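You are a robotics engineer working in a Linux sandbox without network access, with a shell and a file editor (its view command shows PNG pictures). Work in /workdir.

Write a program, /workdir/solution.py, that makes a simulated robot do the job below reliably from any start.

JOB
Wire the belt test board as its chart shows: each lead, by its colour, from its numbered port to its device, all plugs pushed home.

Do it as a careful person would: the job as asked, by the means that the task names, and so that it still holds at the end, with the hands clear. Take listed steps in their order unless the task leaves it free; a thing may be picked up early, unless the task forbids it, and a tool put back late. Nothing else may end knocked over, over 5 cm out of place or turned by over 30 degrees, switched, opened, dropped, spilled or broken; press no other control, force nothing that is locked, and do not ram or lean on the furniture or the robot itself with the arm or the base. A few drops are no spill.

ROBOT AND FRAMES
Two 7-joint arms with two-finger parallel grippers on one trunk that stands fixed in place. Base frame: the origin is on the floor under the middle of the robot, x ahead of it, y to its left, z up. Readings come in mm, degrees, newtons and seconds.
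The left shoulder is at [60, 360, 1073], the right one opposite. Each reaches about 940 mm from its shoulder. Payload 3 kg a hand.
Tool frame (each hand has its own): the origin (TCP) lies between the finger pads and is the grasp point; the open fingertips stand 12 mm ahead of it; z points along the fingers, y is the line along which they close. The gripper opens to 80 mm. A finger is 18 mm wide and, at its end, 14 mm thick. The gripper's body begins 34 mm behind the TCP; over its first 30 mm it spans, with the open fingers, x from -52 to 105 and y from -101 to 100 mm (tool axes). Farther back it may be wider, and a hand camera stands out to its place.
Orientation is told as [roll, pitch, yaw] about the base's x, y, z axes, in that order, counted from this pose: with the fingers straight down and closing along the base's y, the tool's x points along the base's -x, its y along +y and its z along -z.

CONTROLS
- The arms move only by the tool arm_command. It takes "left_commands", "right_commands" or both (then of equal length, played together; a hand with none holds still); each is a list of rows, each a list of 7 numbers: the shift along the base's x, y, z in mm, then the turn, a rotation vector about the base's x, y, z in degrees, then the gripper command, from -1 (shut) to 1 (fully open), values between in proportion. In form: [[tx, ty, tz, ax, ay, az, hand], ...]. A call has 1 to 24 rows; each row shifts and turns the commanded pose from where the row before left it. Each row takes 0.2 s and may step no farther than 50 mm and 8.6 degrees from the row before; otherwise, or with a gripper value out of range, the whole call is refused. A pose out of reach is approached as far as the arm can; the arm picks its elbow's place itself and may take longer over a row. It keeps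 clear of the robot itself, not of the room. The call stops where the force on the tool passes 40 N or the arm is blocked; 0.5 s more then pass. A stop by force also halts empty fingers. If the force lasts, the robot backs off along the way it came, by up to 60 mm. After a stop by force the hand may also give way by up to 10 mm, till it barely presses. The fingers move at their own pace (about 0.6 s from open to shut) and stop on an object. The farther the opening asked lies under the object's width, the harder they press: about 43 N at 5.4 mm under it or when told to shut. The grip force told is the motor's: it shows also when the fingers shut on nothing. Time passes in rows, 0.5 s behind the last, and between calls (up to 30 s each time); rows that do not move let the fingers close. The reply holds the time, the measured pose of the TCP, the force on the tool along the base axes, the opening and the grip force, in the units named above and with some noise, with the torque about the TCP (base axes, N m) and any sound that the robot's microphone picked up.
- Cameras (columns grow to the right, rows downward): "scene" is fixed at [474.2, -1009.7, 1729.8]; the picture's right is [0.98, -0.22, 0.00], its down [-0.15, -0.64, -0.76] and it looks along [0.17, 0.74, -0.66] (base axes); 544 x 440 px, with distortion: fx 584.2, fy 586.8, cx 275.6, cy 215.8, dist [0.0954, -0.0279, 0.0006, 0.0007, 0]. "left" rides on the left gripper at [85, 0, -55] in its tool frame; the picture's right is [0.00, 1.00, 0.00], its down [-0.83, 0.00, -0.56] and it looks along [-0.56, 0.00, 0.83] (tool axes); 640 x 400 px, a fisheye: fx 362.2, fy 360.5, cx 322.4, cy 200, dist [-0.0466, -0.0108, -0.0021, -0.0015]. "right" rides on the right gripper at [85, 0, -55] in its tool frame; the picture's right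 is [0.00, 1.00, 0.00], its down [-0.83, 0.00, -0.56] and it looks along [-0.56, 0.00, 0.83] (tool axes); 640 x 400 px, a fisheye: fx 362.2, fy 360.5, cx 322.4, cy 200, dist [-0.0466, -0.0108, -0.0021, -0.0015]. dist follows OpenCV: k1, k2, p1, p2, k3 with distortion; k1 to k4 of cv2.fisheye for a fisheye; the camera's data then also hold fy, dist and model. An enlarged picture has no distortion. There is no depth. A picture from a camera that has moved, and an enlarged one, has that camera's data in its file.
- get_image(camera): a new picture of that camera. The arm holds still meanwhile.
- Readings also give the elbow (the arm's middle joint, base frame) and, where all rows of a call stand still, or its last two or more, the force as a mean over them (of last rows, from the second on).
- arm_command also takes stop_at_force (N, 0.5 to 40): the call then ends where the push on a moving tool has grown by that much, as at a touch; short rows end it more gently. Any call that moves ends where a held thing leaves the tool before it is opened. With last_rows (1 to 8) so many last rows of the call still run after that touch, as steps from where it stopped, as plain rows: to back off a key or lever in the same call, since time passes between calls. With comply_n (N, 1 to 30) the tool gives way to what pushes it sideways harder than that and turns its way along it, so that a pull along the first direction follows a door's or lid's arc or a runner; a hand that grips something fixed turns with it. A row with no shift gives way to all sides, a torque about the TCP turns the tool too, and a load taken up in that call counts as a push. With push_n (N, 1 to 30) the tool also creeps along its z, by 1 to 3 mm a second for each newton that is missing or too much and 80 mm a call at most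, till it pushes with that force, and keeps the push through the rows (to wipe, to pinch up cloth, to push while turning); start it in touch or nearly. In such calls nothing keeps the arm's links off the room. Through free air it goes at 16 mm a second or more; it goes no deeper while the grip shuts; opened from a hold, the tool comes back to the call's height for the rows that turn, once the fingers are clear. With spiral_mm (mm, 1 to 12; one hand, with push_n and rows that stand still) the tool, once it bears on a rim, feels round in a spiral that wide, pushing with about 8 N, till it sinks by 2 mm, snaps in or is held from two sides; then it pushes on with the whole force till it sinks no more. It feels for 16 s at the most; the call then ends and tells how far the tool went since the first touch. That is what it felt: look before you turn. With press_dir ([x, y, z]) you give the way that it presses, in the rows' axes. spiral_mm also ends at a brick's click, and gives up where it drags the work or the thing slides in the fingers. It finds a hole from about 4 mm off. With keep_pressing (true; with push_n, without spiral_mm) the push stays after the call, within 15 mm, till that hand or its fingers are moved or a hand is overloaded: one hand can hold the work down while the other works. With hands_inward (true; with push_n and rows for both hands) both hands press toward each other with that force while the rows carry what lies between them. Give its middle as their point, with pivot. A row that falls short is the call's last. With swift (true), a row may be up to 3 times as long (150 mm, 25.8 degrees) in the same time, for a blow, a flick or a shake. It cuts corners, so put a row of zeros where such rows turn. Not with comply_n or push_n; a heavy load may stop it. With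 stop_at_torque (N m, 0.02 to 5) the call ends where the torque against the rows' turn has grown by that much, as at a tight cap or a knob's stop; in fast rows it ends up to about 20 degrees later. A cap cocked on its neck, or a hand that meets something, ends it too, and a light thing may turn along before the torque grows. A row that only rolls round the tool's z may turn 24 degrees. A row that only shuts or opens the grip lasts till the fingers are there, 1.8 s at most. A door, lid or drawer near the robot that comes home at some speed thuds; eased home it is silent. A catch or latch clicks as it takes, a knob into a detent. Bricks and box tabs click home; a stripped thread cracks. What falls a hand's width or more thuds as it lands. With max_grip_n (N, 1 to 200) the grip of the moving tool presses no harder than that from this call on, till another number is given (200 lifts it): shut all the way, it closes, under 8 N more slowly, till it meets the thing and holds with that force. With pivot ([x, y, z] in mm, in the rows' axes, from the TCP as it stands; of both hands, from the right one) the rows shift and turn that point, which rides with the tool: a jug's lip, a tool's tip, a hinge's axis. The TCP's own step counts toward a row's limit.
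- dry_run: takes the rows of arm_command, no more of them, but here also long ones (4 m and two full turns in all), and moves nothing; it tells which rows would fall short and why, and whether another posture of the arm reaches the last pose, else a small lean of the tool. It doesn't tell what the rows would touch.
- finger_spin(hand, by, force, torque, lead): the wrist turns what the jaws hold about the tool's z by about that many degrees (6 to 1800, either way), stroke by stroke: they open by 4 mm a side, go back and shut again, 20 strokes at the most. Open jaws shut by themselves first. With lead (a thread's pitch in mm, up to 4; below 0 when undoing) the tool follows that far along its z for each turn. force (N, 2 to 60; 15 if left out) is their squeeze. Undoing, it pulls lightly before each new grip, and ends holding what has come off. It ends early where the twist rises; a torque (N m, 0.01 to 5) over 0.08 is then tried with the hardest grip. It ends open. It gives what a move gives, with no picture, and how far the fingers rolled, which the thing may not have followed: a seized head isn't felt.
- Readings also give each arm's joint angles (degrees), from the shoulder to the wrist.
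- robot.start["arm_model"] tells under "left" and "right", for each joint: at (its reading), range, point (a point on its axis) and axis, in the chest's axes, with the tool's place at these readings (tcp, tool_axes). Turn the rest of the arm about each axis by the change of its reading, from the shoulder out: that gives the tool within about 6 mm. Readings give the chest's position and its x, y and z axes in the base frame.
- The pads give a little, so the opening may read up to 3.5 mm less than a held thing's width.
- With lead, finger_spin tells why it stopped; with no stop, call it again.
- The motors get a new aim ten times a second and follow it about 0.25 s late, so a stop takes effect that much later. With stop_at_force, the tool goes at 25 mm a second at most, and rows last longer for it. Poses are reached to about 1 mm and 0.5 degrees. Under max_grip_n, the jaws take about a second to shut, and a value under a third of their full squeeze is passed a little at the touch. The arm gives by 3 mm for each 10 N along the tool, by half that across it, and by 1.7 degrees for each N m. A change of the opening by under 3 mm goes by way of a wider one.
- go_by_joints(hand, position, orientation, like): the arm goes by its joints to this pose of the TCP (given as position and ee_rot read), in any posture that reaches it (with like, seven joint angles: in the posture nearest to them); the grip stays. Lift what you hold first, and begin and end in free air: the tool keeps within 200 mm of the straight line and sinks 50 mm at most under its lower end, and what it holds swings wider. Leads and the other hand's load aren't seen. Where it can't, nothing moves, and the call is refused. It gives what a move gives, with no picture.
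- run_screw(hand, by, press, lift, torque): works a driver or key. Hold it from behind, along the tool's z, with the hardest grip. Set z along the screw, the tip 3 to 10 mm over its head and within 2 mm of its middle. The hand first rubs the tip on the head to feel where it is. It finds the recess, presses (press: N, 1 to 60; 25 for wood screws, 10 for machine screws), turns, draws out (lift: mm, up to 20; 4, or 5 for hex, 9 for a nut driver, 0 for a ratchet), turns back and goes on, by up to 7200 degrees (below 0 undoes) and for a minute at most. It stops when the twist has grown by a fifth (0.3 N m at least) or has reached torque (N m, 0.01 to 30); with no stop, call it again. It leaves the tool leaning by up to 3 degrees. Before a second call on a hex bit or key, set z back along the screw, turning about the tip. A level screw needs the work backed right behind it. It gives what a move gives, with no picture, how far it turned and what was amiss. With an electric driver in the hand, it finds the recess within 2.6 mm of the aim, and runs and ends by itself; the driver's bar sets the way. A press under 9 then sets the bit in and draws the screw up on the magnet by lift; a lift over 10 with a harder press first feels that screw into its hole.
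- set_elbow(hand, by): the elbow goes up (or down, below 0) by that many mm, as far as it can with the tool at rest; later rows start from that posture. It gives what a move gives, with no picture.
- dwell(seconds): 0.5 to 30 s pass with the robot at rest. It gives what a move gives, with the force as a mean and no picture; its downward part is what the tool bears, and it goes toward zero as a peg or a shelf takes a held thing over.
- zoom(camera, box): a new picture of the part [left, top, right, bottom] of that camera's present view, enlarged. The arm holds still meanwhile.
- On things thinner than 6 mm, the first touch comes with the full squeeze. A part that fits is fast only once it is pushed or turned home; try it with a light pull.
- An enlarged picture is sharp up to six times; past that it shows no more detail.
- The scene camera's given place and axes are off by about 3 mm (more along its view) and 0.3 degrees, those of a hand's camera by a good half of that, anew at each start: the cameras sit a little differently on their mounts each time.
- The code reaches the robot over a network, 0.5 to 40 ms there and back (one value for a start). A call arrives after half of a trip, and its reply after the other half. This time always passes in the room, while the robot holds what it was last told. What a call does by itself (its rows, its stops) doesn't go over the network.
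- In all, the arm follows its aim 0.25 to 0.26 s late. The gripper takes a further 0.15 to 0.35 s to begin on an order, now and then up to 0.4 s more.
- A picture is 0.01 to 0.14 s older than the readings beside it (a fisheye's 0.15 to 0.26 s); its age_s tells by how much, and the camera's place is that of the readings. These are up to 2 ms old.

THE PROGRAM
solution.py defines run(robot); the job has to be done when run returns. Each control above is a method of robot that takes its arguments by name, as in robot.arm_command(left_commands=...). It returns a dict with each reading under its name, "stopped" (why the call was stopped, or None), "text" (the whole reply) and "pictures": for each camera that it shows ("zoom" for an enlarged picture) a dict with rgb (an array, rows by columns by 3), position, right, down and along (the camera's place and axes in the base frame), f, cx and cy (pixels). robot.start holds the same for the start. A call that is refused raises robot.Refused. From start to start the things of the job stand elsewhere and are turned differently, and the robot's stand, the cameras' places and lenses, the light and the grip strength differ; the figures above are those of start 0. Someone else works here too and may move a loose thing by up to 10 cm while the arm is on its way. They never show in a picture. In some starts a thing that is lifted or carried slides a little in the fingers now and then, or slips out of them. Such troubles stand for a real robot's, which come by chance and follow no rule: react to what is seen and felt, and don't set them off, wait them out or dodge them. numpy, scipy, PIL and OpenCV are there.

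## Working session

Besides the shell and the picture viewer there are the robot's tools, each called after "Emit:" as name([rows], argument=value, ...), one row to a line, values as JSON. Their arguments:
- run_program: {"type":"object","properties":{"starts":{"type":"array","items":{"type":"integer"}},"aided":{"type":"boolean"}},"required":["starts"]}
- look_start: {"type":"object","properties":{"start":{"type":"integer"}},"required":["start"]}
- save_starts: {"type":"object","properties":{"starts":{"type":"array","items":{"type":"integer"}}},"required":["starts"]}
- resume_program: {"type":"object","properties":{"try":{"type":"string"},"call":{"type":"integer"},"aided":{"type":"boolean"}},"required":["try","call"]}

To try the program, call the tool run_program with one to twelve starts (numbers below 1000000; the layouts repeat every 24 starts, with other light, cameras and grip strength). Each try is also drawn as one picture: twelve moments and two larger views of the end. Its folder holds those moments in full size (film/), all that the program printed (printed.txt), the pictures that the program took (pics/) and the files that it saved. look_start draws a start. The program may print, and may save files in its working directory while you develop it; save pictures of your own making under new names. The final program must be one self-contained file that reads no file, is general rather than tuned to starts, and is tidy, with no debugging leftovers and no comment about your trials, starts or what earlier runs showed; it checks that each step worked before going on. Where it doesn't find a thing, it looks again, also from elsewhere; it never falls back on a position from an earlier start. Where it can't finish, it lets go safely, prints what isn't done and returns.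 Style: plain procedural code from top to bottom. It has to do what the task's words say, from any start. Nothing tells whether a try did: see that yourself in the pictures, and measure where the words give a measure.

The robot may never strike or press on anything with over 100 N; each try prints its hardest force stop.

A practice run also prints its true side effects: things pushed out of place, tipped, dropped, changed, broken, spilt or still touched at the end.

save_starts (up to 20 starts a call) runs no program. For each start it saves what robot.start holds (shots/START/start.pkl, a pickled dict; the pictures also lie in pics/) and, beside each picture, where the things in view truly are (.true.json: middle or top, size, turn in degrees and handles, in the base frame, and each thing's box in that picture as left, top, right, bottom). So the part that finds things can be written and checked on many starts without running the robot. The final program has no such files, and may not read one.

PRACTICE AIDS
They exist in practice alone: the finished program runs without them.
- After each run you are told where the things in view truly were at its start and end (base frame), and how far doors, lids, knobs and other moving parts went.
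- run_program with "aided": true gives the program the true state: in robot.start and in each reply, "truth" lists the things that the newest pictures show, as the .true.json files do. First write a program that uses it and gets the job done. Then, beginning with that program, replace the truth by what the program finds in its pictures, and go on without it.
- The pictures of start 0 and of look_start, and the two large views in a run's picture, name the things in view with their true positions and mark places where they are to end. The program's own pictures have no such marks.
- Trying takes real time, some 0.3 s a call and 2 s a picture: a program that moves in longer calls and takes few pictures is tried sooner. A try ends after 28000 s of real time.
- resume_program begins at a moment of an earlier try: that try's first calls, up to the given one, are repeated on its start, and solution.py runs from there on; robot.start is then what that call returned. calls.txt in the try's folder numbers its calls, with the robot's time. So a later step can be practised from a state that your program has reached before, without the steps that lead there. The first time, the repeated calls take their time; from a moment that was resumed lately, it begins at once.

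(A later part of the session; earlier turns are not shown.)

```bash
cd /workdir; cat src/e_plan.py
```

```text
# ---------------------------------------------------------------- where a hand can go

def wound_yaw(job, hand, places, yaws):
    """The yaws, counted on so that the wrist is nearest to the middle of its range."""
    middle = bearing(job, hand, places)[0] + SIDE[hand] * np.mean(WRIST_RANGE)
    return middle + wrap(yaws - middle)


def within_reach(job, hand, places, yaws, lean=LEAN, roll=0.0):
    """Whether the arm can take these poses in its ordinary posture."""
    ahead, aside, up = tool_axes(0.0, lean, roll)[:, 2]
    fingers = ahead * heading(yaws) + aside * heading(yaws + 90) + [0, 0, up]
    out = places - to_board(job, SHOULDER * [1, SIDE[hand], 1])
    wrist = out - 207 * fingers - 88 * unit(out - fingers * (out * fingers).sum(-1, keepdims=True))
    twist = SIDE[hand] * (wound_yaw(job, hand, places, yaws) - bearing(job, hand, places)[0])
    return (np.linalg.norm(wrist, axis=-1) < ARM_LENGTH) & (twist > WRIST_RANGE[0]) & (twist < WRIST_RANGE[1])


def socket_roll(job, hand, socket):
    """The roll toward its own shoulder that lets a hand reach a socket on the robot's other side."""
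    across = -SIDE[hand] * (job.origin[1] + socket)
    return -SIDE[hand] * float(np.clip((across - 45) / 4.5, 0, 12))


def serves(job, hand, socket, lean=LEAN + 6):
    """Whether the hand can push a plug home in that socket."""
    place = np.array([SEATED_X - 4, socket, SOCKET_Z + 6])
    return within_reach(job, hand, place, 0.0, lean, socket_roll(job, hand, socket))


def server(job, socket):
    """The hand whose shoulder is nearer to a socket."""
    return min(HANDS, key=lambda hand: bearing(job, hand, np.array([0.0, socket, 0]))[1])


def hand_points(places, yaws, widths):
    """Points on the underside of the hand at these poses and openings."""
    parts = [(*patch([-13, 13], np.linspace(-90, 90, 13)), 33), (*patch([-20, 0, 20], [-105, -92, 92, 105]), 45),
             (*patch([30, 52], [-14, 0, 14]), 45), (*patch([-70, -88, -105], [-22, 0, 22]), 42),
             (*patch([-9, 9], [-27, 27]), 25), (*patch([-9, 9], [-15.5, -1, 1, 15.5]), -12)]
    ahead, aside = (np.concatenate([part[k] for part in parts]).astype(float) for k in (0, 1))
    up = np.concatenate([np.full(len(part[0]), float(part[2])) for part in parts])
    aside = aside + np.sign(aside) * (up < 30) * np.reshape(widths, (-1, 1)) / 2
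    cos, sin = np.cos(np.radians(LEAN)), np.sin(np.radians(LEAN))
    return spread(places, yaws, ahead * cos - up * sin, aside) + np.outer(ahead * sin + up * cos, [0, 0, 1])


def is_clear(job, places, yaws, widths=30.0):
    """Whether the hand keeps off the board, the plugs in it and the cable right behind them."""
    x, y, z = np.moveaxis(hand_points(places, yaws, widths), -1, 0)
    beyond = past_sockets(job, y)
    clash = (beyond < 55) & ((x > 25) | (x > -5) & (z < BOX_HEIGHT)) | (beyond < PLATE_RIM) & (x > -11) & (z < 8)
    clash |= (y > HAND_ROOM[1]) | (y < -HAND_ROOM[-1])
    behind = np.clip(-50 - x, 0, None)
    low = (behind < 40) & (z < SOCKET_Z + PLUG_RADIUS + 4 - 0.7 * behind)
    for _, socket in seated_plugs(job):
        clash |= low & (np.abs(y - socket) < PLUG_RADIUS + 6 + 0.4 * behind)
    return ~clash.any(1)


# ---------------------------------------------------------------- choosing a grasp

def plug_map(plugs):
    """Where these plugs lie, their bare ends included."""
    filled = np.zeros(MAP.shape[:2], bool)
    for plug in plugs:
        for along, radius in (((-24.0, PLUG_TIP - PIN_LENGTH), PLUG_RADIUS), ((0.0, PLUG_TIP), 4.0)):
            shape = patch(np.arange(*along, 0.5), np.arange(-radius, radius, 0.5))
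            filled[cell(spread(plug.place, plug.yaw, *shape))] = True
    return filled


def clutter_map(job, masks, plugs):
    """What lies on the bench: 1 for the cable of a loose lead, 3 for plugs and for finished leads."""
    cables = np.max([mask * (1 if open_sockets(job, colour) else 3) for colour, mask in masks.items()], 0)
    return np.where(plug_map(plugs), np.float32(3), cables)


def holds(plug, errand):
    """Where to hold a plug's body or cable for an errand: places, directions, distances back from its middle, doubts.

    The doubt is high where the plug is unclear, or where the cable may be two strands."""
    if errand.kind == "wire":
        back = GRIP_BACK + np.array([0.0, 4, -4])
        doubt = 70 * max(0.75 - plug.score, 0)
        return plug.place - back[:, None] * heading(plug.yaw), np.full(3, plug.yaw), back, np.full(3, doubt)
    found = np.zeros((0, 6))
    points, distance = MAP[np.isfinite(plug.distance)], plug.distance[np.isfinite(plug.distance)]
    for along in range(125, 256, 10) if errand.kind == "pull" else range(38, 147, 9):
        ring = points[np.abs(distance - along) < 1.5]
        while len(ring):
            here = np.linalg.norm(ring - ring[0], axis=1) < 7
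            away = np.linalg.norm(points - ring[here].mean(0), axis=1)
            near = (away < 11) & (np.abs(distance - along) < 14)
            ring = ring[~here]
            if 50 < near.sum() < 185:
                offsets = points[near] - points[near].mean(0)
                line = np.linalg.svd(offsets, full_matrices=False)[2][0]
                line *= -np.sign((offsets @ line) @ distance[near]) or 1
                bulk = ((away < 20) & (distance > 22)).sum()
                found = np.vstack([found, [*points[near].mean(0), direction(line), along, bulk]])
    doubt = 8 * np.clip(found[:, 5] / np.percentile([*found[:, 5], 260], 25) - 1.2, 0, None)
    return found[:, :3], found[:, 3], found[:, 4], doubt


def grasps(job, masks, plugs, plug, errand):
    """Ways to take hold of a plug or its cable, with what they cost in risk, as a record of arrays."""
    clutter = clutter_map(job, masks, plugs)
    places, lines, back, doubt = holds(plug, errand)
    on_body = errand.kind == "wire"
    k, flip, skew, shift = (grid.ravel() for grid in np.meshgrid(
        np.arange(len(back)), [0] if on_body else [0, 180],
        [0, 15, -15, 30, -30, 43, -43] + [57, -57] * (not on_body), [0, 3, -3, 8, -8, 17, -17]))
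    radius = PLUG_RADIUS if on_body else CABLE_RADIUS + 0.8
    width = 2 * (10 * np.tan(np.radians(np.abs(skew))) + radius / np.cos(np.radians(skew)) + 4 + np.abs(shift))
    k, flip, skew, shift, width = (a[width <= 80] for a in (k, flip, skew, shift, width))
    yaw = lines[k] + flip + skew
    place = places[k] + shift[:, None] * heading(yaw + 90) + [0, 0, GRASP_Z]

    ahead, aside = patch(np.arange(-10.0, 11, 2.5), np.arange(-1.0, 17, 2.5))
    under = sum(clutter[cell(spread(place, yaw, ahead, side * (aside + width[:, None] / 2)))].sum(1)
                for side in (1, -1))
    ahead, aside = patch(np.arange(-9.0, 10, 3), np.linspace(-0.5, 0.5, 21))
    points = spread(place, yaw, ahead, aside * width[:, None])
    between = cell(points)
    own = np.abs(ndimage.minimum_filter(plug.distance, 5)[between] - back[k, None]) < 25 + np.abs(skew[:, None]) / 2
    own &= np.abs(((points - places[k, None]) * heading(lines[k, None] + 90)).sum(-1)) < radius + 5
    own |= on_body & ndimage.maximum_filter(plug_map([plug]), 3)[between]
    own &= ~plug_map([other for other in plugs if other is not plug])[between]
    caught = (clutter[between] * ~own).sum(1) * width / 40
    cost = doubt[k] + 0.22 * under + 0.6 * caught + (skew / 25) ** 2 + np.abs(shift) / 9
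    cost += np.clip(-place[:, 0] - (BENCH_DEPTH - 15), 0, None) / (1 if on_body else 12)
    cost += NO_WAY * ~is_clear(job, place, yaw, width)
    for miss in job.misses:
        if miss.plug.colour == plug.colour:
            apart = np.linalg.norm(place - miss.place, axis=1)
            cost += 2.0 * ((np.abs(wrap(yaw - miss.yaw)) < 25) & (apart < 14))
            cost += 2.5 * ((apart < 35) & (on_body == miss.on_body))
    return Record(place=place, yaw=yaw, flip=flip, skew=skew, width=width, back=back[k], cost=cost)


def pull_facing(plugs, plug, places, yaws, side):
    """The hand's yaw at the end of a pull to that side, with the lead's plugs trailing straight behind it."""
    trailing = np.mean([other.place for other in plugs if other.colour == plug.colour], 0) - places
    return yaws + wrap(-90.0 * side - direction(trailing))


def best_grasp(job, masks, plugs, plug, ways, errand, hand):
    """The hand's cheapest grasp for an errand. A direct grasp takes a plug to its socket without laying it down."""
    yaw = wound_yaw(job, hand, ways.place, ways.yaw)
    line = yaw - ways.flip - ways.skew
    cost = ways.cost + NO_WAY * ~within_reach(job, hand, ways.place, yaw)
    if errand.kind == "pull":
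        facing = pull_facing(plugs, plug, ways.place, yaw, errand.side)
        cost += np.abs(ways.back - HALF_LEAD) / 30 + np.clip(np.abs(facing) - 95, 0, None) / 5
        cost += np.abs(facing - ways.skew) / 30
    elif errand.kind == "shift":
        cost += ways.back / 60 + ways.flip / 180 + np.abs(wrap(line - plug.yaw)) / 25
        cost += sum(3.0 * (np.abs(ways.back - back) < 22) for back in job.shifts[plug.colour])
    else:
        cost += np.abs(ways.back - GRIP_BACK) / 5 + np.clip(np.abs(yaw) - 110, 0, None) / 40
    options = []
    for back in np.unique(ways.back[cost < NO_WAY]):
        k = np.where(ways.back == back, cost, np.inf).argmin()
        grasp = Record(cost=cost[k], plug=plug, errand=errand, hand=hand, on_body=errand.kind == "wire",
                       direct=errand.kind == "wire" and serves(job, hand, errand.socket), place=ways.place[k],
                       yaw=yaw[k], line=line[k], skew=ways.skew[k], width=ways.width[k], back=back)
        if errand.kind == "shift":
            grasp.target = shift_target(job, masks, plugs, grasp)
            grasp.cost += grasp.target.cost
        options.append((grasp, 0))
    return cheapest(options) or Record(cost=NO_WAY)


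# ---------------------------------------------------------------- choosing where things go

def crowding(job, masks, plugs, colour, spots, yaws, blur=10):
    """The cost of laying a plug at these spots, from the other leads that lie there."""
    clutter = clutter_map(job, {**masks, colour: 0 * masks[colour]}, [plug for plug in plugs if plug.colour != colour])
    around = spread(spots, yaws, *patch([-18.0, 4.0], [-20.0, 0, 20]))
    return 45 * cv2.GaussianBlur(clutter, (0, 0), blur)[cell(around)].mean(1)


def used_before(job, colour, spots):
    """How often a plug of that lead has been laid near these spots."""
    return sum(np.linalg.norm(spots - place, axis=1) < 35 for own, place in job.laid if own == colour)


def ready_pose(job, hand, socket):
    """Where and how the hand waits with a plug for that socket."""
    return np.array([-68.0, socket, CARRY_Z]), 0.0, LEAN, socket_roll(job, hand, socket)


def needs_tow(job, plugs, plug, socket):
    """Whether the lead's other plug has to be laid elsewhere when this one goes to a socket."""
    return not job.plugged[plug.colour] and not any(
        other.colour == plug.colour and abs(other.place[1] - plug.place[1]) > 200
        and abs(plug.place[1] - socket) < 170 and 230 < abs(other.place[1] - socket) < 410 for other in plugs)


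def edge_risks(job, masks, plugs, colour, socket):
    """Whether a lead hangs over an edge or may catch on one, and the place before the bench where it comes free."""
    own = np.vstack([MAP[masks[colour] > 0.5], [0.0, socket, 0.0]])
    inside = np.minimum(own[:, 0] + BENCH_DEPTH + 1, own[:, 1] + BENCH_SIDE)
    outside = [-BENCH_DEPTH - 60.0, np.clip(own[inside.argmin(), 1], 15 - BENCH_SIDE, HAND_ROOM[1] - 130), 130.0]
    missing = sum(plug.colour == colour and plug.score > 0.6 for plug in plugs) < len(open_sockets(job, colour))
    return Record(overhanging=missing and inside.min() < 4, may_snag=own[:, 1].min() < 4 - BENCH_SIDE,
                  outside=np.array(outside))


def can_hoist(job, hand, tops):
    """Whether the hand can hold a lead up at these places."""
    return (within_reach(job, hand, tops, 0.0, TOW_LEAN)
            & (tops[:, 1] < HAND_ROOM[1] - 110) & (tops[:, 1] > 70 - BENCH_SIDE))


def tow_plan(job, masks, plugs, colour, bend, hand, socket):
    """How to tow a lead to a socket so that its other plug comes to lie well: that plug's spot, the hand's top place.

    The lead folds most readily to the side to which it bends of itself."""
    risks = edge_risks(job, masks, plugs, colour, socket)
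    span, side = patch(np.arange(220.0, 411, 10), [1, -1])
    spot = np.array([REST_X, socket, GRASP_Z]) + np.outer(side * span, [0, 1, 0])
    top = np.array([TOW_X - 12 * risks.may_snag, socket, TOW_Z]) + np.outer(side * span, [0, 1.17, 0])
    cost = np.clip(330 - span, 0, None) / 25 + np.abs(span - 340) / 80 + 2.0 * (side != bend)
    cost += 0.6 * crowding(job, masks, plugs, colour, spot, 60.0 * side, 22) + 2.0 * used_before(job, colour, spot)
    cost += NO_WAY * ~(can_hoist(job, hand, top) & within_reach(job, hand, *ready_pose(job, hand, socket)))
    k = cost.argmin()
    return Record(cost=cost[k], spot=spot[k], top=top[k], risks=risks)


def taut_top(spots, yaws):
    """From where a hoisted lead is laid out straight, for its held plug to end at these spots."""
    return np.array([TAUT_X, 0, TOW_Z]) + (spots - TAUT_SPAN * heading(yaws)) * [0, 1, 0]


def shift_target(job, masks, plugs, grasp):
    """Where to take a pinched cable so that its plug swings away from the lead's other plug and lies free."""
    plug, hand = grasp.plug, grasp.hand
    turn, skew = patch(np.outer([1, -1], np.arange(8.0, 33, 4)), [grasp.skew, 0, 25, -25, 45, -45])
    spot = at_height(plug.place, GRASP_Z) + HALF_LEAD * (heading(plug.yaw + turn) - heading(plug.yaw))
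    swing = heading(grasp.line + turn * (1 + grasp.back / 160)) - heading(grasp.line)
    place, yaw = grasp.place + (HALF_LEAD - grasp.back) * swing, grasp.yaw - grasp.skew + turn + skew
    mate = next((other.place for other in plugs if other.colour == plug.colour and other is not plug),
                plug.place + 30 * plug.side * heading(plug.yaw + 90))
    across = turn * ((mate - plug.place) @ heading(plug.yaw + 90)) > 0
    cost = np.abs(np.abs(turn) - 12) / 16 + np.abs(skew) / 40 + 4.0 * across
    cost += np.clip(60 - np.linalg.norm((spot - mate)[:, :2], axis=1), 0, None) / 6
    cost += 0.5 * crowding(job, masks, plugs, plug.colour, spot, plug.yaw + turn)
    cost += sum(1.5 * ~is_clear(job, spot, plug.yaw + turn + error) for error in (-30, 0, 30))
    cost += 2.0 * used_before(job, plug.colour, spot)
    good = (np.minimum(spot[:, 0], place[:, 0]) > 45 - BENCH_DEPTH) & (spot[:, 0] < -25)
    good &= (np.abs(spot[:, 1]) < BENCH_SIDE - 45) & within_reach(job, hand, place, yaw)
    good &= is_clear(job, place, yaw) & is_clear(job, (grasp.place + place) / 2, (grasp.yaw + yaw) / 2)
    good &= np.abs(wound_yaw(job, hand, place, yaw) - yaw) < 1
    cost += NO_WAY * ~good
    k = cost.argmin()
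    return Record(cost=cost[k], spot=spot[k], place=place[k], yaw=yaw[k], lift=16.0 + 20 * across[k])


def relay_spot(job, masks, plugs, hand, colour, socket):
    """Where the hand can lay a plug so that it can be taken to its socket: its place and yaw, or None.

    A begun lead has to stay slack. One that is loose at both ends has to lie straight along the bench."""
    x, y, yaw = (grid.ravel() for grid in np.meshgrid(
        np.arange(-208.0, -111, 12), np.arange(-432.0, 433, 16), np.arange(-105.0, 106, 15)))
    spot = np.stack([x, y, np.full_like(x, GRASP_Z)], -1)
    inward = np.array([10.0, 0, 0])
    takers = [taker for taker in HANDS if serves(job, taker, socket) and abs(socket_roll(job, taker, socket)) < 8]
    stray = 15.0 if job.plugged[colour] else 0.0
    good = within_reach(job, hand, spot, yaw)
    good &= np.any([within_reach(job, taker, spot + inward, yaw - stray)
                    & within_reach(job, taker, spot + inward, yaw + stray) for taker in takers], 0)
    if not job.plugged[colour]:
        good &= (np.abs(yaw) == 90) & (x > -190) & can_hoist(job, hand, taut_top(spot, yaw))
    good[good] = is_clear(job, spot[good], yaw[good])
    if not good.any():
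        return None
    spot, yaw = spot[good], yaw[good]
    cost = np.abs(spot[:, 0] + 165) / 40 + np.abs(spot[:, 1] - socket) / 300
    cost += sum(2.0 * ~is_clear(job, spot + inward, yaw + turn) for turn in (-20, 20))
    cost += np.max([crowding(job, masks, plugs, colour, spot - slid * heading(yaw), yaw) for slid in (0, 12, 24)], 0)
    cost += 2.0 * used_before(job, colour, spot)
    hinge = spot - HALF_LEAD * heading(yaw)
    for seat in job.plugged[colour]:
        span = np.hypot(hinge[:, 0] + 50, hinge[:, 1] - seat)
        cost += np.clip(np.abs(hinge[:, 0] + 150) - 75, 0, None) / 15
        cost += np.clip(span - 190, 0, None) / 15 + np.clip(150 - span, 0, None) / 60
        cost += np.clip(1.5 - np.abs(spot[:, 1] - seat) / 50, 0, None)
    return spot[cost.argmin()], yaw[cost.argmin()]


def pull_target(job, masks, plugs, grasp):
    """Where to take a pinched cable so that its lead lies straight in a free lane at the side: lane, place, yaw."""
    plug, side = grasp.plug, grasp.errand.side
    own = np.array([other.place for other in plugs if other.colour == plug.colour])
    others = all_but(masks, plug.colour) * (side * MAP[..., 1] > grasp.errand.limit - 30)
    taken = [job.lanes[colour][-1:] for colour in COLOURS if colour != plug.colour and not job.plugged[colour]]
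    lane = min(PULL_LANES, key=lambda x: (others * np.exp(-((MAP[..., 0] - x) / 45) ** 2)).sum() / 6
               + abs(x - own[:, 0].mean()) + 300 * taken.count([x]))
    length = np.linalg.norm(own - grasp.place, axis=1).max()
    out = min(grasp.errand.limit + PULL_LANES[lane] + length, HAND_ROOM[side] - 110)
    aside = np.clip(plug.place[0] - own[:, 0].mean(), -22, 22) * (grasp.back < HALF_LEAD - 25)
    return lane, np.array([lane + aside, side * out, DRAG_Z]), pull_facing(plugs, plug, grasp.place, grasp.yaw, side)


# ---------------------------------------------------------------- choosing what to do

def loop_limit(job, colour, side):
    """How far to that side the lead's loop claims the bench once it is plugged in."""
    return max(side * y for y in job.wiring[colour]) + 45


def pull_errand(job, colour, side):
    """The errand to pull a lead to its side, past the loops of as many others as there is room for."""
    limits = [loop_limit(job, other, side) for other in COLOURS if other != colour and open_sockets(job, other)]
    limits = [limit for limit in limits if limit + HALF_LEAD + 140 < HAND_ROOM[side]]
    return Record(kind="pull", side=side, limit=max(limits)) if limits and len(job.lanes[colour]) < 3 else None


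def leads_in_way(job, masks, colour):
    """The untouched leads on which this one's loop would come to lie, each with the errand that clears it or None."""
    y = MAP[0, :, 1]
    claimed = (y < loop_limit(job, colour, 1) - 15) & (-y < loop_limit(job, colour, -1) - 15)
    found = {}
    for other in COLOURS:
        amount = (masks[other] > 0.5).sum(0)
        if other != colour and not job.plugged[other] and amount[claimed].sum() > 60:
            middle = y @ amount / amount.sum()
            errand = abs(middle) > 170 and pull_errand(job, other, int(np.sign(middle)))
            found[other] = errand if errand and errand.limit >= loop_limit(job, colour, errand.side) else None
    return found


def lead_cost(job, masks, plugs, colour):
    """How unwise it is to wire this lead next. A begun lead comes first; then one that lies on top and in front."""
    cost = 2.0 * sum(miss.plug.colour == colour for miss in job.misses)
    if job.plugged[colour]:
        return cost - 60
    cost += 3.0 * min(times_covered(masks[colour]), 3) - 10.0 * (colour in [own for own, _ in job.laid[-1:]])
    cost += np.mean([plug.place[0] for plug in plugs if plug.colour == colour]) / 50
    return cost + sum(4 if errand else 30 for errand in leads_in_way(job, masks, colour).values())


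def cheapest(options):
    """Of grasps, each with an extra cost, the cheapest that is possible, or None."""
    options = [(grasp.cost + extra, grasp) for grasp, extra in options if grasp.cost + extra < NO_WAY]
    return min(options, key=lambda option: option[0])[1] if options else None


def pull_grasp(job, masks, plugs, colour):
    """The grasp that clears another lead out of this one's way, or None."""
    errands = leads_in_way(job, masks, colour)
    options = []
    for plug in plugs:
        errand = errands.get(plug.colour)
        if errand:
            hand = "left" if errand.side > 0 else "right"
            ways = grasps(job, masks, plugs, plug, errand)
            options.append((best_grasp(job, masks, plugs, plug, ways, errand, hand),
                            4 * times_covered(masks[plug.colour]) - errand.side * plug.hinge[1] / 100))
    return cheapest(options)


def wiring_grasp(job, masks, plugs, colour):
    """The grasp that best brings one of this lead's plugs toward one of its sockets, or None.

    A lead that is loose at both ends might slide off the bench, so it is seldom laid down on the way."""
    options = []
    for plug in (plug for plug in plugs if plug.colour == colour):
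        ways = grasps(job, masks, plugs, plug, Record(kind="wire"))
        for socket, hand in product(open_sockets(job, colour), HANDS):
            grasp = best_grasp(job, masks, plugs, plug, ways, Record(kind="wire", socket=socket), hand)
            if grasp.cost >= NO_WAY:
                continue
            extra = abs(socket_roll(job, hand, socket)) / 6 if grasp.direct else RELAY_COST
            if not (grasp.direct or job.plugged[colour]):
                extra += 15 if relay_spot(job, masks, plugs, hand, colour, socket) else NO_WAY
            elif needs_tow(job, plugs, plug, socket):
                extra += 3 + tow_plan(job, masks, plugs, colour, plug.side, hand, socket).cost
            options.append((grasp, extra))
    return cheapest([(grasp, extra) for grasp, extra in options if grasp.cost < WORST_GRASP]) or cheapest(options)


def shift_grasp(job, masks, plugs, colour):
    """The pinch of this lead's cable that best frees one of its plugs, or None."""
    errand = Record(kind="shift")
    options = []
    for plug in (plug for plug in plugs if plug.colour == colour):
        ways = grasps(job, masks, plugs, plug, errand)
        options += [(best_grasp(job, masks, plugs, plug, ways, errand, hand), 0) for hand in HANDS]
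    return cheapest(options)


def next_step(job, masks, plugs):
    """The lead to work on now and the grasp to make. Without a grasp, the begun lead has to be laid anew."""
    colours = [colour for colour in COLOURS
               if len(job.plugged[colour]) == 1 or any(plug.colour == colour for plug in plugs)]
    DEBUG("leads", {c[0]: round(float(lead_cost(job, masks, plugs, c)), 1) for c in colours})
    for colour in sorted(colours, key=lambda colour: lead_cost(job, masks, plugs, colour)):
        grasp = wiring_grasp(job, masks, plugs, colour)
        if job.plugged[colour]:
            return colour, grasp if grasp and grasp.cost < WORST_GRASP else None
        if grasp is None or grasp.cost > FAIR_GRASP:
            options = [(grasp, 0), (shift_grasp(job, masks, plugs, colour), len(job.shifts[colour]) - 2)]
            grasp = cheapest([option for option in options if option[0]])
        grasp = pull_grasp(job, masks, plugs, colour) or grasp
        if grasp:
            return grasp.plug.colour, grasp
    return None, None
```

```bash
cd /workdir; cat src/f_handle.py src/g_run.py
```

```text
# ---------------------------------------------------------------- handling

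def travel(job, hand, place, yaw, lean=LEAN, rest=0):
    """Takes the empty hand to a pose over the bench, rising first where it is low. Returns whether it got there."""
    now, angles = pose(job, hand)
    waypoints = [(at_height(now, LOOK_Z), *angles)] if now[2] < LOOK_Z - 5 else []
    return move(job, hand, waypoints + [(place, yaw, lean)], rest=rest)


def grip_width(job, hand, width):
    """Sets the opening that the next rows ask for."""
    job.grip[hand] = float(np.clip(width / 40.0 - 1.0, -1.0, 1.0))


def set_gap(job, hand, width):
    grip_width(job, hand, width)
    play(job, hand, [np.zeros(6)])


def holds_plug(job, hand):
    return 11.5 < gap(job, hand) < 16


def look_closer(job, masks, plugs, grasp):
    """Plans the grasp anew from right above it. None if things are no longer as they were seen."""
    hand, plug = grasp.hand, grasp.plug
    if SIDE[hand] * grasp.yaw < -30 and pose(job, hand)[0][2] > 200:
        take_posture(job, hand, 0.7 * grasp.yaw)
    grip_width(job, hand, grasp.width)
    if not travel(job, hand, at_height(grasp.place, LOOK_Z), grasp.yaw, rest=2):
        return None
    offset = (MAP - grasp.place) @ turn_z(grasp.yaw)
    paint(job, masks, hand, look(job, hand), (np.abs(offset[..., 0] - 10) < 80) & (np.abs(offset[..., 1]) < 110))
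    plugs[:] = [p for p in plugs if p.colour != plug.colour] + loose_plugs(job, masks, plug.colour)
    same = [p for p in plugs if p.colour == plug.colour and np.linalg.norm(p.place - plug.place) < 40]
    if not same:
        return None
    plug = min(same, key=lambda p: np.linalg.norm(p.place - plug.place))
    ways = grasps(job, masks, plugs, plug, grasp.errand)
    ways.cost += NO_WAY * (np.linalg.norm(ways.place - grasp.place, axis=1) > 45)
    closer = best_grasp(job, masks, plugs, plug, ways, grasp.errand, hand)
    return closer if closer.cost < grasp.cost + 6 else None


def lower(job, hand, height, creep=2.0):
    """Lowers the hand to a height, creeping the last of the way. Returns whether it touched something before that."""
    drop = pose(job, hand)[0][2] - height - creep
    count = int(max(1, np.ceil(drop / 3.0)))
    steps = [[0, 0, -drop / count, 0, 0, 0]] * count + [[0, 0, -0.4, 0, 0, 0]] * round(creep / 0.4)
    return not play(job, hand, steps, stop_at_force=4.0)


def lower_to_bench(job, hand):
    """Lowers the fingertips till they all but touch the bench, whose height is felt for where it isn't known.

    Returns how far above the bench they have stayed."""
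    if job.touch_z is None:
        touched = lower(job, hand, GRASP_Z - 3, creep=6.0)
        if touched and pose(job, hand)[0][2] < GRASP_Z + 2:
            job.touch_z = pose(job, hand)[0][2]
    else:
        touched = lower(job, hand, job.touch_z + 0.6)
    short = pose(job, hand)[0][2] - (job.touch_z or GRASP_Z)
    DEBUG("lowered", round(short, 1), touched, job.touch_z and round(job.touch_z, 1))
    if touched:
        play(job, hand, [[0, 0, 0.4 + 0.25 * max(force(job, hand)[2], 0), 0, 0, 0]])
    return short


def take(job, grasp):
    """Goes down on the grasp and shuts the fingers. Returns whether they hold what was meant."""
    hand = grasp.hand
    over = grasp.place + [0, 0, 20]
    grip_width(job, hand, grasp.width)
    if not (move(job, hand, [(at_height(over, LOOK_Z), grasp.yaw, LEAN)])
            and move(job, hand, [(over, grasp.yaw, LEAN)], step=25.0)
            and trim(job, hand, over, grasp.yaw, LEAN, within=0.8)):
        return False
    if lower_to_bench(job, hand) > (7.0 if grasp.on_body else 3.5):
        return False
    set_gap(job, hand, 0)
    DEBUG("shut", gap(job, hand), job.reading[hand + "_grip_force"], pose(job, hand)[0].round(1))
    return holds_plug(job, hand) if grasp.on_body else 0.8 < gap(job, hand) < 6


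def take_seated(job, hand, socket, short=0.0):
    """Takes hold of a plug that stands in its socket, so far short of home. Returns whether the hand holds it."""
    place = np.array([SEATED_X - GRIP_BACK + 3 - short, socket, SOCKET_Z + GRASP_Z - PLUG_RADIUS])
    park(job, OTHER[hand])
    grip_width(job, hand, 2 * PLUG_RADIUS + 11)
    if not (travel(job, hand, at_height(place, LOOK_Z), 0.0, rest=3)
            and move(job, hand, [(place + [0, 0, 22], 0.0, LEAN)], step=20.0)
            and trim(job, hand, place + [0, 0, 22], 0.0, LEAN)
            and move(job, hand, [(place, 0.0, LEAN)], step=3.0, stop_at_force=4.0)):
        return False
    set_gap(job, hand, 0)
    return holds_plug(job, hand)


def haul(job, hand, waypoints, step=25.0, **options):
    """Takes what the hand holds through waypoints. Returns whether it came along freely."""
    held = gap(job, hand)
    arrived = move(job, hand, waypoints, step=step, **options)
    DEBUG("carry", arrived, job.reading["stopped"], gap(job, hand), force(job, hand).round(1))
    return arrived and gap(job, hand) > max(0.5 * held, 0.8) and np.linalg.norm(force(job, hand)) < 8


def carry(job, hand, place, yaw, roll=0.0):
    """Lifts the held plug and takes it along the board to a pose. It turns late, so that the lead trails."""
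    now, (now_yaw, _, now_roll) = pose(job, hand)
    span = place[1] - now[1]
    late = yaw + np.sign(span) * np.clip(np.sign(span) * (now_yaw - yaw), 0, 70)
    first = np.array([np.clip(now[0], -180, -140), now[1] + np.clip(span / 3, -60, 60), place[2]])
    last = np.array([min(place[0], -110 - 2 * abs(roll)), place[1] - np.clip(span / 3, -50, 50), place[2]])
    return (haul(job, hand, [(at_height(now, max(now[2], 60)), now_yaw, LEAN, now_roll),
                             (first, (3 * now_yaw + late) / 4, LEAN)])
            and haul(job, hand, [(last, late, LEAN), (place, yaw, LEAN, roll)]))


def hoist_outside(job, hand, top, outside):
    """Lifts a lead in the open before the bench and brings it in over the edge, to a top place."""
    DEBUG("outside", outside.round(), pose(job, hand)[0].round())
    if not haul(job, hand, [(outside, 0.0, LEAN)], step=16.0, stop_at_force=SNAG_FORCE):
        return False
    take_posture(job, hand, 0.0)
    inside = np.array([REST_X, outside[1], TOW_Z + 40])
    return (haul(job, hand, [(at_height(outside, TOW_Z + 45), 0.0, TOW_LEAN)], step=16.0, stop_at_force=SNAG_FORCE)
            and haul(job, hand, [(inside, 0.0, TOW_LEAN), (top, 0.0, TOW_LEAN)], step=12.0, rest=6))


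def hoist(job, hand, top, risks):
    """Lifts a lead by the held plug to a top place, where its far plug just touches the bench.

    A lead that hangs over an edge, or catches as it rises, goes round by the outside."""
    now, (yaw, _, _) = pose(job, hand)
    ways = [at_height(now - back * heading(yaw), HALF_LEAD) for back in (90, 45, 0)]
    ways = [np.array([np.clip(way[0], -170, -110), *way[1:]]) for way in ways]
    way = next((way for way in ways if within_reach(job, hand, way, 0.6 * yaw, 2 * LEAN)), ways[-1])
    rise = [(at_height(now, max(now[2], 60)), yaw, LEAN)] + [(way, 0.6 * yaw, 2 * LEAN)] * (not risks.overhanging)
    guard = {"stop_at_force": SNAG_FORCE} if risks.may_snag else {}
    lifted = (haul(job, hand, rise, step=20.0) and not risks.overhanging
              and haul(job, hand, [(top, 0.0, TOW_LEAN)], step=16.0, rest=4, **guard))
    lifted = lifted or holds_plug(job, hand) and hoist_outside(job, hand, top, risks.outside)
    if lifted and is_twisted(job, hand):
        job.reading = job.robot.set_elbow(hand=hand, by=200)
    return lifted


def tow(job, hand, colour, plan, socket):
    """Hoists a lead and lays it down so that the held plug ends before a socket."""
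    job.laid.append((colour, plan.spot))
    DEBUG("tow", round(plan.spot[1]), round(plan.cost, 1), plan.risks.overhanging)
    x, span = plan.top[0] + 15, plan.top[1] - socket
    fall = [(np.array([x, socket + 0.89 * span, TOW_Z - 40]), 0.0, TOW_LEAN),
            (np.array([x, socket + 0.23 * span, TOW_Z - 12 - 0.6 * abs(span)]), 0.0, (TOW_LEAN + LEAN) / 2),
            ready_pose(job, hand, socket)]
    return hoist(job, hand, plan.top, plan.risks) and haul(job, hand, fall, step=20.0)


def lay_straight(job, hand, risks, spot, yaw):
    """Hoists a lead, feeling for snags, and lays it down taut along the bench till the held plug is over a spot."""
    top, risks.may_snag = taut_top(spot, yaw), True
    fall = [(at_height(top + share * (spot - top), z), turned * yaw, TOW_LEAN + turned * (LEAN - TOW_LEAN))
            for share, z, turned in ((0.42, 0.91 * TOW_Z, 0.45), (0.77, 0.64 * TOW_Z, 0.85), (1.0, CARRY_Z, 1.0))]
    return hoist(job, hand, top, risks) and haul(job, hand, fall, step=16.0)


def release(job, hand):
    """Opens the fingers and rises."""
    if job.grip[hand] < -0.95:
        set_gap(job, hand, max(gap(job, hand) + 12, 26))
    place, angles = pose(job, hand)
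    if place[2] < LOOK_Z:
        off = place + tool_axes(angles[0], 0.0, angles[2]) @ [0, 0, -15.0]
        up = at_height(off, LOOK_Z)
        move(job, hand, [(off, *angles), (up, *angles), (up - [3.0 * abs(angles[2]), 0, 0], *angles[:2])], step=25.0)


def let_go(job, hand):
    """Puts down what the hand holds, well inside the bench, and releases it."""
    place, (yaw, _, _) = pose(job, hand)
    if job.grip[hand] < -0.95 and gap(job, hand) > 0.8 and place[2] > 30:
        spot = np.array([np.clip(place[0], -215, -135 if place[2] > 45 else -40), place[1], place[2]])
        move(job, hand, [(spot, yaw, LEAN), (at_height(spot, min(place[2], 38)), yaw, LEAN)], step=20.0)
        lower(job, hand, GRASP_Z + 3)
    release(job, hand)


def pull_aside(job, masks, plugs, grasp):
    """Drags the lead by the held cable into a lane at the side of the bench, first away from its front edge.

    The hand stays low, since a lifted lead twists and rolls its plugs aside."""
    lane, place, yaw = pull_target(job, masks, plugs, grasp)
    job.lanes[grasp.plug.colour].append(lane)
    up = at_height(grasp.place, DRAG_Z)
    inward = np.clip(min(PULL_LANES) - up[0], 0, None) * np.array([1.0, grasp.errand.side, 0])
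    haul(job, grasp.hand, [(up, grasp.yaw, LEAN), (up + inward, grasp.yaw, LEAN), (place, yaw, LEAN)], step=15.0)
    let_go(job, grasp.hand)


def swing_aside(job, grasp):
    """Swings the half of a lead whose cable the hand holds aside, flat over the bench."""
    target, lift = grasp.target, [0, 0, grasp.target.lift]
    DEBUG("shift", target.spot.round(), target.place.round(), round(target.cost, 1))
    job.shifts[grasp.plug.colour].append(grasp.back)
    job.laid.append((grasp.plug.colour, target.spot))
    haul(job, grasp.hand, [(grasp.place + lift, grasp.yaw, LEAN), (target.place + lift, target.yaw, LEAN)], step=10.0)
    let_go(job, grasp.hand)


def relay(job, masks, plugs, hand, colour, socket):
    """Lays the held plug where it can be taken to its socket. Returns whether there was such a place."""
    target = gap(job, hand) > 0.8 and relay_spot(job, masks, plugs, hand, colour, socket)
    DEBUG("spot", target and (target[0].round(), target[1]))
    if target:
        spot, yaw = target
        job.laid.append((colour, spot))
        if (carry(job, hand, at_height(spot, CARRY_Z), yaw) if job.plugged[colour]
                else lay_straight(job, hand, edge_risks(job, masks, plugs, colour, socket), spot, yaw)):
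            haul(job, hand, [(spot + [0, 0, 20], yaw, LEAN)], step=18.0)
    let_go(job, hand)
    return bool(target)


def push(job, hand, spiral):
    """Pushes toward the board, feeling round for the hole. Returns whether a plug was heard to snap in."""
    ahead = turn_z(job.board_yaw)[:, 0].tolist()
    play(job, hand, [np.zeros(6)] * 3, push_n=PUSH_FORCE, press_dir=ahead, spiral_mm=spiral)
    return "snap" in job.reading["text"] or "click" in job.reading["text"]


def push_home(job, hand, mouth, lean, roll):
    """Pushes the held plug in; with the hand at mouth, its tip is at the hole. Returns whether it is home."""
    before = mouth - [5.0, 0, 0]
    way = [(place, 0.0, lean, roll) for place in (at_height(before - [4.0, 0, 0], CARRY_Z - 8), before)]
    if not (move(job, hand, way, step=12.0) and trim(job, hand, *way[-1])):
        return False
    snapped = push(job, hand, 4.0)
    DEBUG("push", (pose(job, hand)[0] - mouth).round(1), force(job, hand).round(1), job.reading["stopped"], snapped)
    return snapped and (pose(job, hand)[0] - mouth)[0] > PIN_LENGTH - 3


def plug_in(job, hand, colour, socket):
    """Pushes the plug that the hand holds before a socket home and lets go. Returns whether it is home."""
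    leans = np.array([lean for lean in LEAN + np.arange(-13.0, 15) if serves(job, hand, socket, lean)])
    ready = ready_pose(job, hand, socket)
    roll = ready[-1]
    for _ in range(3):
        held = move(job, hand, [ready], step=20.0, rest=SETTLE) and held_plug(job, hand, colour)
        if not held:
            break
        place, angles = pose(job, hand)
        middle, axis = held
        level = angles[1] + np.degrees(np.arcsin(axis @ tool_axes(0.0, 0.0, roll)[:, 2]))
        lean = leans[np.abs(leans - level).argmin()]
        reach = tool_axes(0.0, lean, roll) @ tool_axes(*angles).T @ (middle + PLUG_TIP * axis - place)
        if abs(lean - level) > 8 or reach[0] < PIN_LENGTH + 11:
            break
        if push_home(job, hand, np.array([0.0, socket, SOCKET_Z]) - reach, lean, roll):
            job.plugged[colour].append(socket)
            release(job, hand)
            return True
        place, angles = pose(job, hand)
        drawn = np.array([-reach[0] - 8, place[1], place[2]])
        move(job, hand, [(drawn, *angles), (at_height(drawn, CARRY_Z - 8), *angles)], step=5.0)
    return False


def push_again(job, socket, short):
    """Takes a plug that stands short of home in its socket and pushes it in."""
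    hand = server(job, socket)
    if take_seated(job, hand, socket, short):
        push(job, hand, 1.0)
        DEBUG("again", pose(job, hand)[0].round(1), force(job, hand).round(1), job.reading["stopped"])
    release(job, hand)


def lay_anew(job, masks, plugs, colour):
    """Draws a begun lead's plug out again, tows the lead so that its other plug lies better, and plugs it back in."""
    socket = job.plugged[colour][0]
    hand = server(job, socket)
    plan = tow_plan(job, masks, plugs, colour, job.bends[colour], hand, socket)
    job.misses = [miss for miss in job.misses if miss.plug.colour != colour]
    if not take_seated(job, hand, socket):
        release(job, hand)
        return
    job.plugged[colour].clear()
    drawn = pose(job, hand)[0] - [PIN_LENGTH + 25, 0, 0]
    if not (haul(job, hand, [(drawn, 0.0, LEAN)], step=4.0) and tow(job, hand, colour, plan, socket)
            and plug_in(job, hand, colour, socket)):
        relay(job, masks, plugs, hand, colour, socket)


# ---------------------------------------------------------------- the job

def deliver(job, masks, plugs, grasp):
    """Takes the held plug to its socket and plugs it in, or else lays it down for a better grasp."""
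    hand, plug, socket = grasp.hand, grasp.plug, grasp.errand.socket
    if grasp.direct and needs_tow(job, plugs, plug, socket):
        job.bends[plug.colour] = plug.side
        arrived = tow(job, hand, plug.colour, tow_plan(job, masks, plugs, plug.colour, plug.side, hand, socket), socket)
    else:
        place, yaw, _, roll = ready_pose(job, hand, socket)
        arrived = grasp.direct and carry(job, hand, place, yaw, roll)
    if arrived and plug_in(job, hand, plug.colour, socket):
        return
    if not relay(job, masks, plugs, hand, plug.colour, socket):
        job.misses.append(grasp)


def handle(job, masks, plugs, planned):
    """Makes a planned grasp and does its errand."""
    hand, errand = planned.hand, planned.errand
    park(job, OTHER[hand])
    grasp = look_closer(job, masks, plugs, planned)
    DEBUG("closer", plan=(job, masks, plugs, grasp))
    if grasp is None or not take(job, grasp):
        job.misses.append(grasp or planned)
        job.touch_z = None
        release(job, hand)
    elif errand.kind == "pull":
        pull_aside(job, masks, plugs, grasp)
    elif errand.kind == "shift":
        swing_aside(job, grasp)
    else:
        deliver(job, masks, plugs, grasp)


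def all_home(job):
    """Looks closely at each plug and pushes in any that stands out. Returns whether all were home."""
    home = True
    for colour, socket in seated_plugs(job):
        short = short_of_home(job, colour, socket)
        if short is None:
            job.plugged[colour].remove(socket)
        elif short > HOME_WITHIN:
            push_again(job, socket, short)
        home &= short is not None and short <= HOME_WITHIN
    return home


def wire(job):
    """Handles one plug after another till all are home."""
    hand, looks = "right", 0
    for _ in range(MOST_TURNS):
        if not any(open_sockets(job, colour) for colour in COLOURS):
            if all_home(job):
                return
            continue
        masks = survey(job, hand, SURVEY_SHIFTS[looks])
        plugs = [plug for colour in COLOURS for plug in loose_plugs(job, masks, colour)]
        colour, grasp = next_step(job, masks, plugs)
        DEBUG("plan", plan=(job, masks, plugs, grasp))
        if grasp:
            hand, looks = grasp.hand, 0
            handle(job, masks, plugs, grasp)
        elif colour and looks:
            looks = 0
            DEBUG("anew", colour)
            lay_anew(job, masks, plugs, colour)
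        elif looks + 1 < len(SURVEY_SHIFTS):
            looks += 1
        else:
            raise GiveUp("no loose plug could be found and reached")
    raise GiveUp("not all plugs could be brought home")


def run(robot):
    job = new_job(robot)
    try:
        park(job, "right")
        locate_board(job)
        study_board(job)
        wire(job)
        print("All leads are wired as the chart shows, and all plugs were seen to be home.")
    except (GiveUp, robot.Refused) as trouble:
        print("Stopped:", trouble)
        for colour in COLOURS:
            if len(job.plugged[colour]) < 2:
                print(f"Not done: {2 - len(job.plugged[colour])} of the {colour} lead's plugs.")
    for hand in HANDS:
        let_go(job, hand)
        park(job, hand)
    DEBUG("end", job.reading["t"])
```

```bash
cd /workdir; ls; ls runs/037_start113 | head -30; ls runs/037_start113/pics | head -40; cat dbg.py | head -150; cat mk.sh fin.sh build.sh
```

```text
L.sh
__pycache__
at.py
build.sh
dbg.py
dev.py
e_v9.py
e_v9b.py
e_v9c.py
e_v9d.py
ed.py
ex
exp.sh
fin.sh
final_v7.py
lay.py
lay2.py
lg.py
m1.py
m2.py
m3.py
m4.py
m5.py
mk.sh
mont.py
ms.py
multi.py
pics
pl.py
runs
sheet.py
shots
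sol.py
solution.py
src
src_v1
src_v2
src_v3
src_v4
src_v5
src_v5b
src_v6
src_v7
src_v8
src_v9
start0
t1.py
t10.py
t11.py
t12.py
t2.py
t3.py
t4.py
t5.py
t6.py
t7.py
t8.py
t9.py
t_lay.py
t_relay.py
tchart.py
tfit.py
tl.py
tl2.py
tr.py
v
calls.txt
closer01.pkl
closer01.png
closer02.pkl
closer02.png
closer03.pkl
closer03.png
closer04.pkl
closer04.png
closer07.pkl
closer07.png
closer08.pkl
closer08.png
closer09.pkl
closer09.png
closer10.pkl
closer10.png
closer11.pkl
closer11.png
closer12.pkl
closer12.png
closer13.pkl
closer13.png
closer14.pkl
closer14.png
closer15.pkl
closer15.png
closer16.pkl
closer16.png
closer17.pkl
000_left.json
000_left.png
000_right.json
000_right.png
000_scene.json
000_scene.png
003_left.json
003_left.png
006_left.json
006_left.png
008_left.json
008_left.png
010_left.json
010_left.png
013_left.json
013_left.png
015_left.json
015_left.png
017_left.json
017_left.png
020_zoom.json
020_zoom.png
024_right.json
024_right.png
026_right.json
026_right.png
028_right.json
028_right.png
031_right.json
031_right.png
033_right.json
033_right.png
035_right.json
035_right.png
038_zoom.json
038_zoom.png
041_right.json
041_right.png
043_right.json
043_right.png
"""Development only: logging and plan pictures."""
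import numpy as np, cv2, pickle, time, sys
N=[0]; T0=time.time(); TRUTH={}; K=[0]; SEAT=[]
COL={'orange':(0,120,255),'yellow':(0,255,255),'green':(0,220,0),'blue':(255,110,0),'purple':(255,0,190)}
class Spy:
    def __init__(s,r): s._r=r; s.start=r.start; s.Refused=r.Refused; s.n=0
    def __getattr__(s,name):
        f=getattr(s._r,name)
        def g(**kw):
            out=f(**kw); s.n+=1
            if out.get('stopped') and 'stop_at_force' not in kw and 'push_n' not in kw:
                h='left' if 'left_commands' in kw else 'right'
                DEBUG('STOP n%d'%s.n,out['stopped'][8:80],out[h+'_position'],out[h+'_ee_rot'])
            elif out.get('stopped') and ('push_n' not in kw and 'as was asked' not in out['stopped'] or '40 N' in out['stopped']):
                DEBUG('HARD n%d'%s.n,out['stopped'][8:80])
            if 'left_elbow' in out and 'right_elbow' in out and (out['left_elbow'][1]>425 or out['right_elbow'][1]<-500):
                DEBUG('ELBOW n%d'%s.n,name,out['left_elbow'],out['right_elbow'],out['left_position'],out['left_ee_rot'])
            if name in('get_image','zoom') and out.get('truth'):
                t=out['truth']; t=t.get('things',t) if isinstance(t,dict) else t
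                if isinstance(t,dict): t=[x for v in t.values() for x in (v.get('things',[]) if isinstance(v,dict) else v)]
                for x in t:
                    if 'plug' in x['name'] and x['centre'][2]>780 and x['centre'][0]>755: TRUTH[(x['name'].split()[0],round(x['centre'][1]/20))]=(N[0],x['centre'],x['tilt'])
            return out
        return g
def load(f):
    import sol as S
    from types import SimpleNamespace as R
    st,m=pickle.load(open(f,'rb')); job=S.new_job(R(start=None)); vars(job).update(st)
    if 'pulls' in st: job.lanes={c:[0.]*n for c,n in st['pulls'].items()}
    masks={c:np.pad(v.astype('f')/255,((0,S.MAP.shape[0]-v.shape[0]),(0,0))) for c,v in m.items()}
    return job,masks
def px(p): return (int(round((600-p[1]))),int(round((50-p[0]))))
def draw(job,masks,plugs,g,spot=None):
    import sol as S
    im=np.zeros((320,1200,3),np.float32)
    for c,m in masks.items(): im[305-m.shape[0]:305]+=m[::-1,::-1,None]*np.array(COL[c])*(.8 if len(job.plugged[c])<2 else .45)
    im=im.clip(0,255).astype(np.uint8)
    cv2.line(im,(0,50),(1200,50),(90,90,90)); cv2.line(im,(0,307),(1200,307),(60,60,60))
    for s in job.sockets: cv2.circle(im,px((0,s.y)),4,(150,150,150))
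    for c,ys in job.plugged.items():
        for y in ys: cv2.rectangle(im,px((0,y+7)),px((-36,y-7)),COL[c],2)
    for p in plugs:
        cv2.line(im,px(p.place),px(p.place+25*S.heading(p.yaw)),(255,255,255),2)
        cv2.putText(im,'%d%s'%(p.score*100,'L' if p.side>0 else 'R'),px(p.place+[8,-8,0]),0,.33,(200,200,200))
    t='none'
    if g is not None:
        for sd in (1,-1):
            q=S.spread(g.place,g.yaw,np.array([-9,9,9,-9.]),sd*(g.width/2+np.array([0,0,15.5,15.5])))
            cv2.polylines(im,[np.array([px(a) for a in q])],True,(0,0,255),1)
        q=S.spread(g.place,g.yaw,np.array([-13,13,13,-13.]),np.array([-105,-105,105,105.]))
        cv2.polylines(im,[np.array([px(a) for a in q])],True,(0,0,130),1)
        e=g.errand
        t='%s %s>%s %s c%.1f yaw %d s%d w%d b%d at %d,%d'%(g.hand[0].upper(),g.plug.colour,e.kind if e.kind!='wire' else round(e.socket),'direct' if g.direct else 'relay' if e.kind=='wire' else '-',g.cost,g.yaw,g.plug.side,g.width,g.back,g.place[0],g.place[1])
    if spot:
        cv2.arrowedLine(im,px(spot[0]-30*S.heading(spot[1])),px(spot[0]+25*S.heading(spot[1])),(255,255,0),1); t+=' spot %d,%d,%d'%(spot[0][0],spot[0][1],spot[1])
    cv2.putText(im,'%d %s'%(N[0],t),(85,16),0,.6,(255,255,255))
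    return im,t
def DEBUG(*a,plan=None,held=None,truth=None,short=None):
    a=list(a)
    if short:
        if short['stopped']: return
        a+=[short['t'],short['left_position'],short['right_position']]+[l for l in short['text'].split('\n') if not l.startswith(('left_','right_','chest','right joints','left joints','t:'))]
    if truth:
        job,c,y=truth; yy=job.origin[1]+y
        hit=[v for (cc,_),v in TRUTH.items() if cc==c and abs(v[1][1]-yy)<12]
        hit=max(hit,key=lambda v:v[0]) if hit else None
        if a[0]=='seated':
            if a[3]>.8 and (not hit or hit[1][0]==770 and hit[0]==N[0]): return
        a+=['true',hit]
    if plan:
        job,masks,plugs,g=plan
        if a[0]=='plan': N[0]+=1
        im,t=draw(job,masks,plugs,g); cv2.imwrite('%s%02d.png'%(a[0],N[0]),im)
        pickle.dump(({k:v for k,v in vars(job).items() if k not in('robot',)}|{'reading':{k:v for k,v in job.reading.items() if k!='pictures'}},{c:(m*255).astype(np.uint8) for c,m in masks.items()}),open('%s%02d.pkl'%(a[0],N[0]),'wb'))
        a+=[N[0],'t=%.0f'%job.reading['t'],'real %.0f'%(time.time()-T0),'n%d'%getattr(job.robot,'n',0),t]
    if held:
        pic,pixels,depth=held; im=pic.rgb[...,::-1].copy(); K[0]+=1
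        for p in pixels[np.abs(depth)<.25]: cv2.circle(im,(int(p[0]),int(p[1])),1,(255,255,255),-1)
        cv2.imwrite('fit%02d_%02d.png'%(N[0],K[0]),im[::-1,::-1][:,100:540])
    with open('log.txt','a') as f: print(*a,file=f)
    if a[0]=='end': print(*a,'turns',N[0])
#!/bin/bash
# mk.sh [resume.pkl [step]]
cd /workdir; ./build.sh; (echo "import sys; sys.path.insert(0,'/workdir')"; cat sol.py; cat <<EOF


import dbg, pickle, traceback
_run = run
RESUME = "$1"
MOST_TURNS = ${TURNS:-28}
def run(robot):
    try:
        return run2(robot)
    except Exception as e:
        DEBUG("CRASH", traceback.format_exc())
        print("CRASH", repr(e)[:100])
def run2(robot):
    robot = dbg.Spy(robot)
    if not RESUME:
        return _run(robot)
    job = new_job(robot)
    state = pickle.load(open('/workdir/' + RESUME, 'rb'))[0]
    state.pop('reading', None)
    vars(job).update(state)
    ${2:-pass}
    try:
        wire(job)
    except GiveUp as e:
        print(e)
    for hand in HANDS:
        let_go(job, hand); park(job, hand)
    DEBUG("end", job.reading["t"])
EOF
) > solution.py
#!/bin/bash
# builds the final solution.py, without the development lines
cd /workdir; ./build.sh; python3 - <<'PY'
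import re
s=open('sol.py').read()
s=s.replace('from dbg import DEBUG\n\n\n','')
s=''.join(l for l in s.splitlines(True) if not l.lstrip().startswith('DEBUG('))
s=s.rstrip()+'\n'
assert 'DEBUG' not in s and 'dbg' not in s
compile(s,'solution.py','exec')
open('solution.py','w').write(s)
PY
#!/bin/bash
cd /workdir; cat src/*.py > sol.py
```

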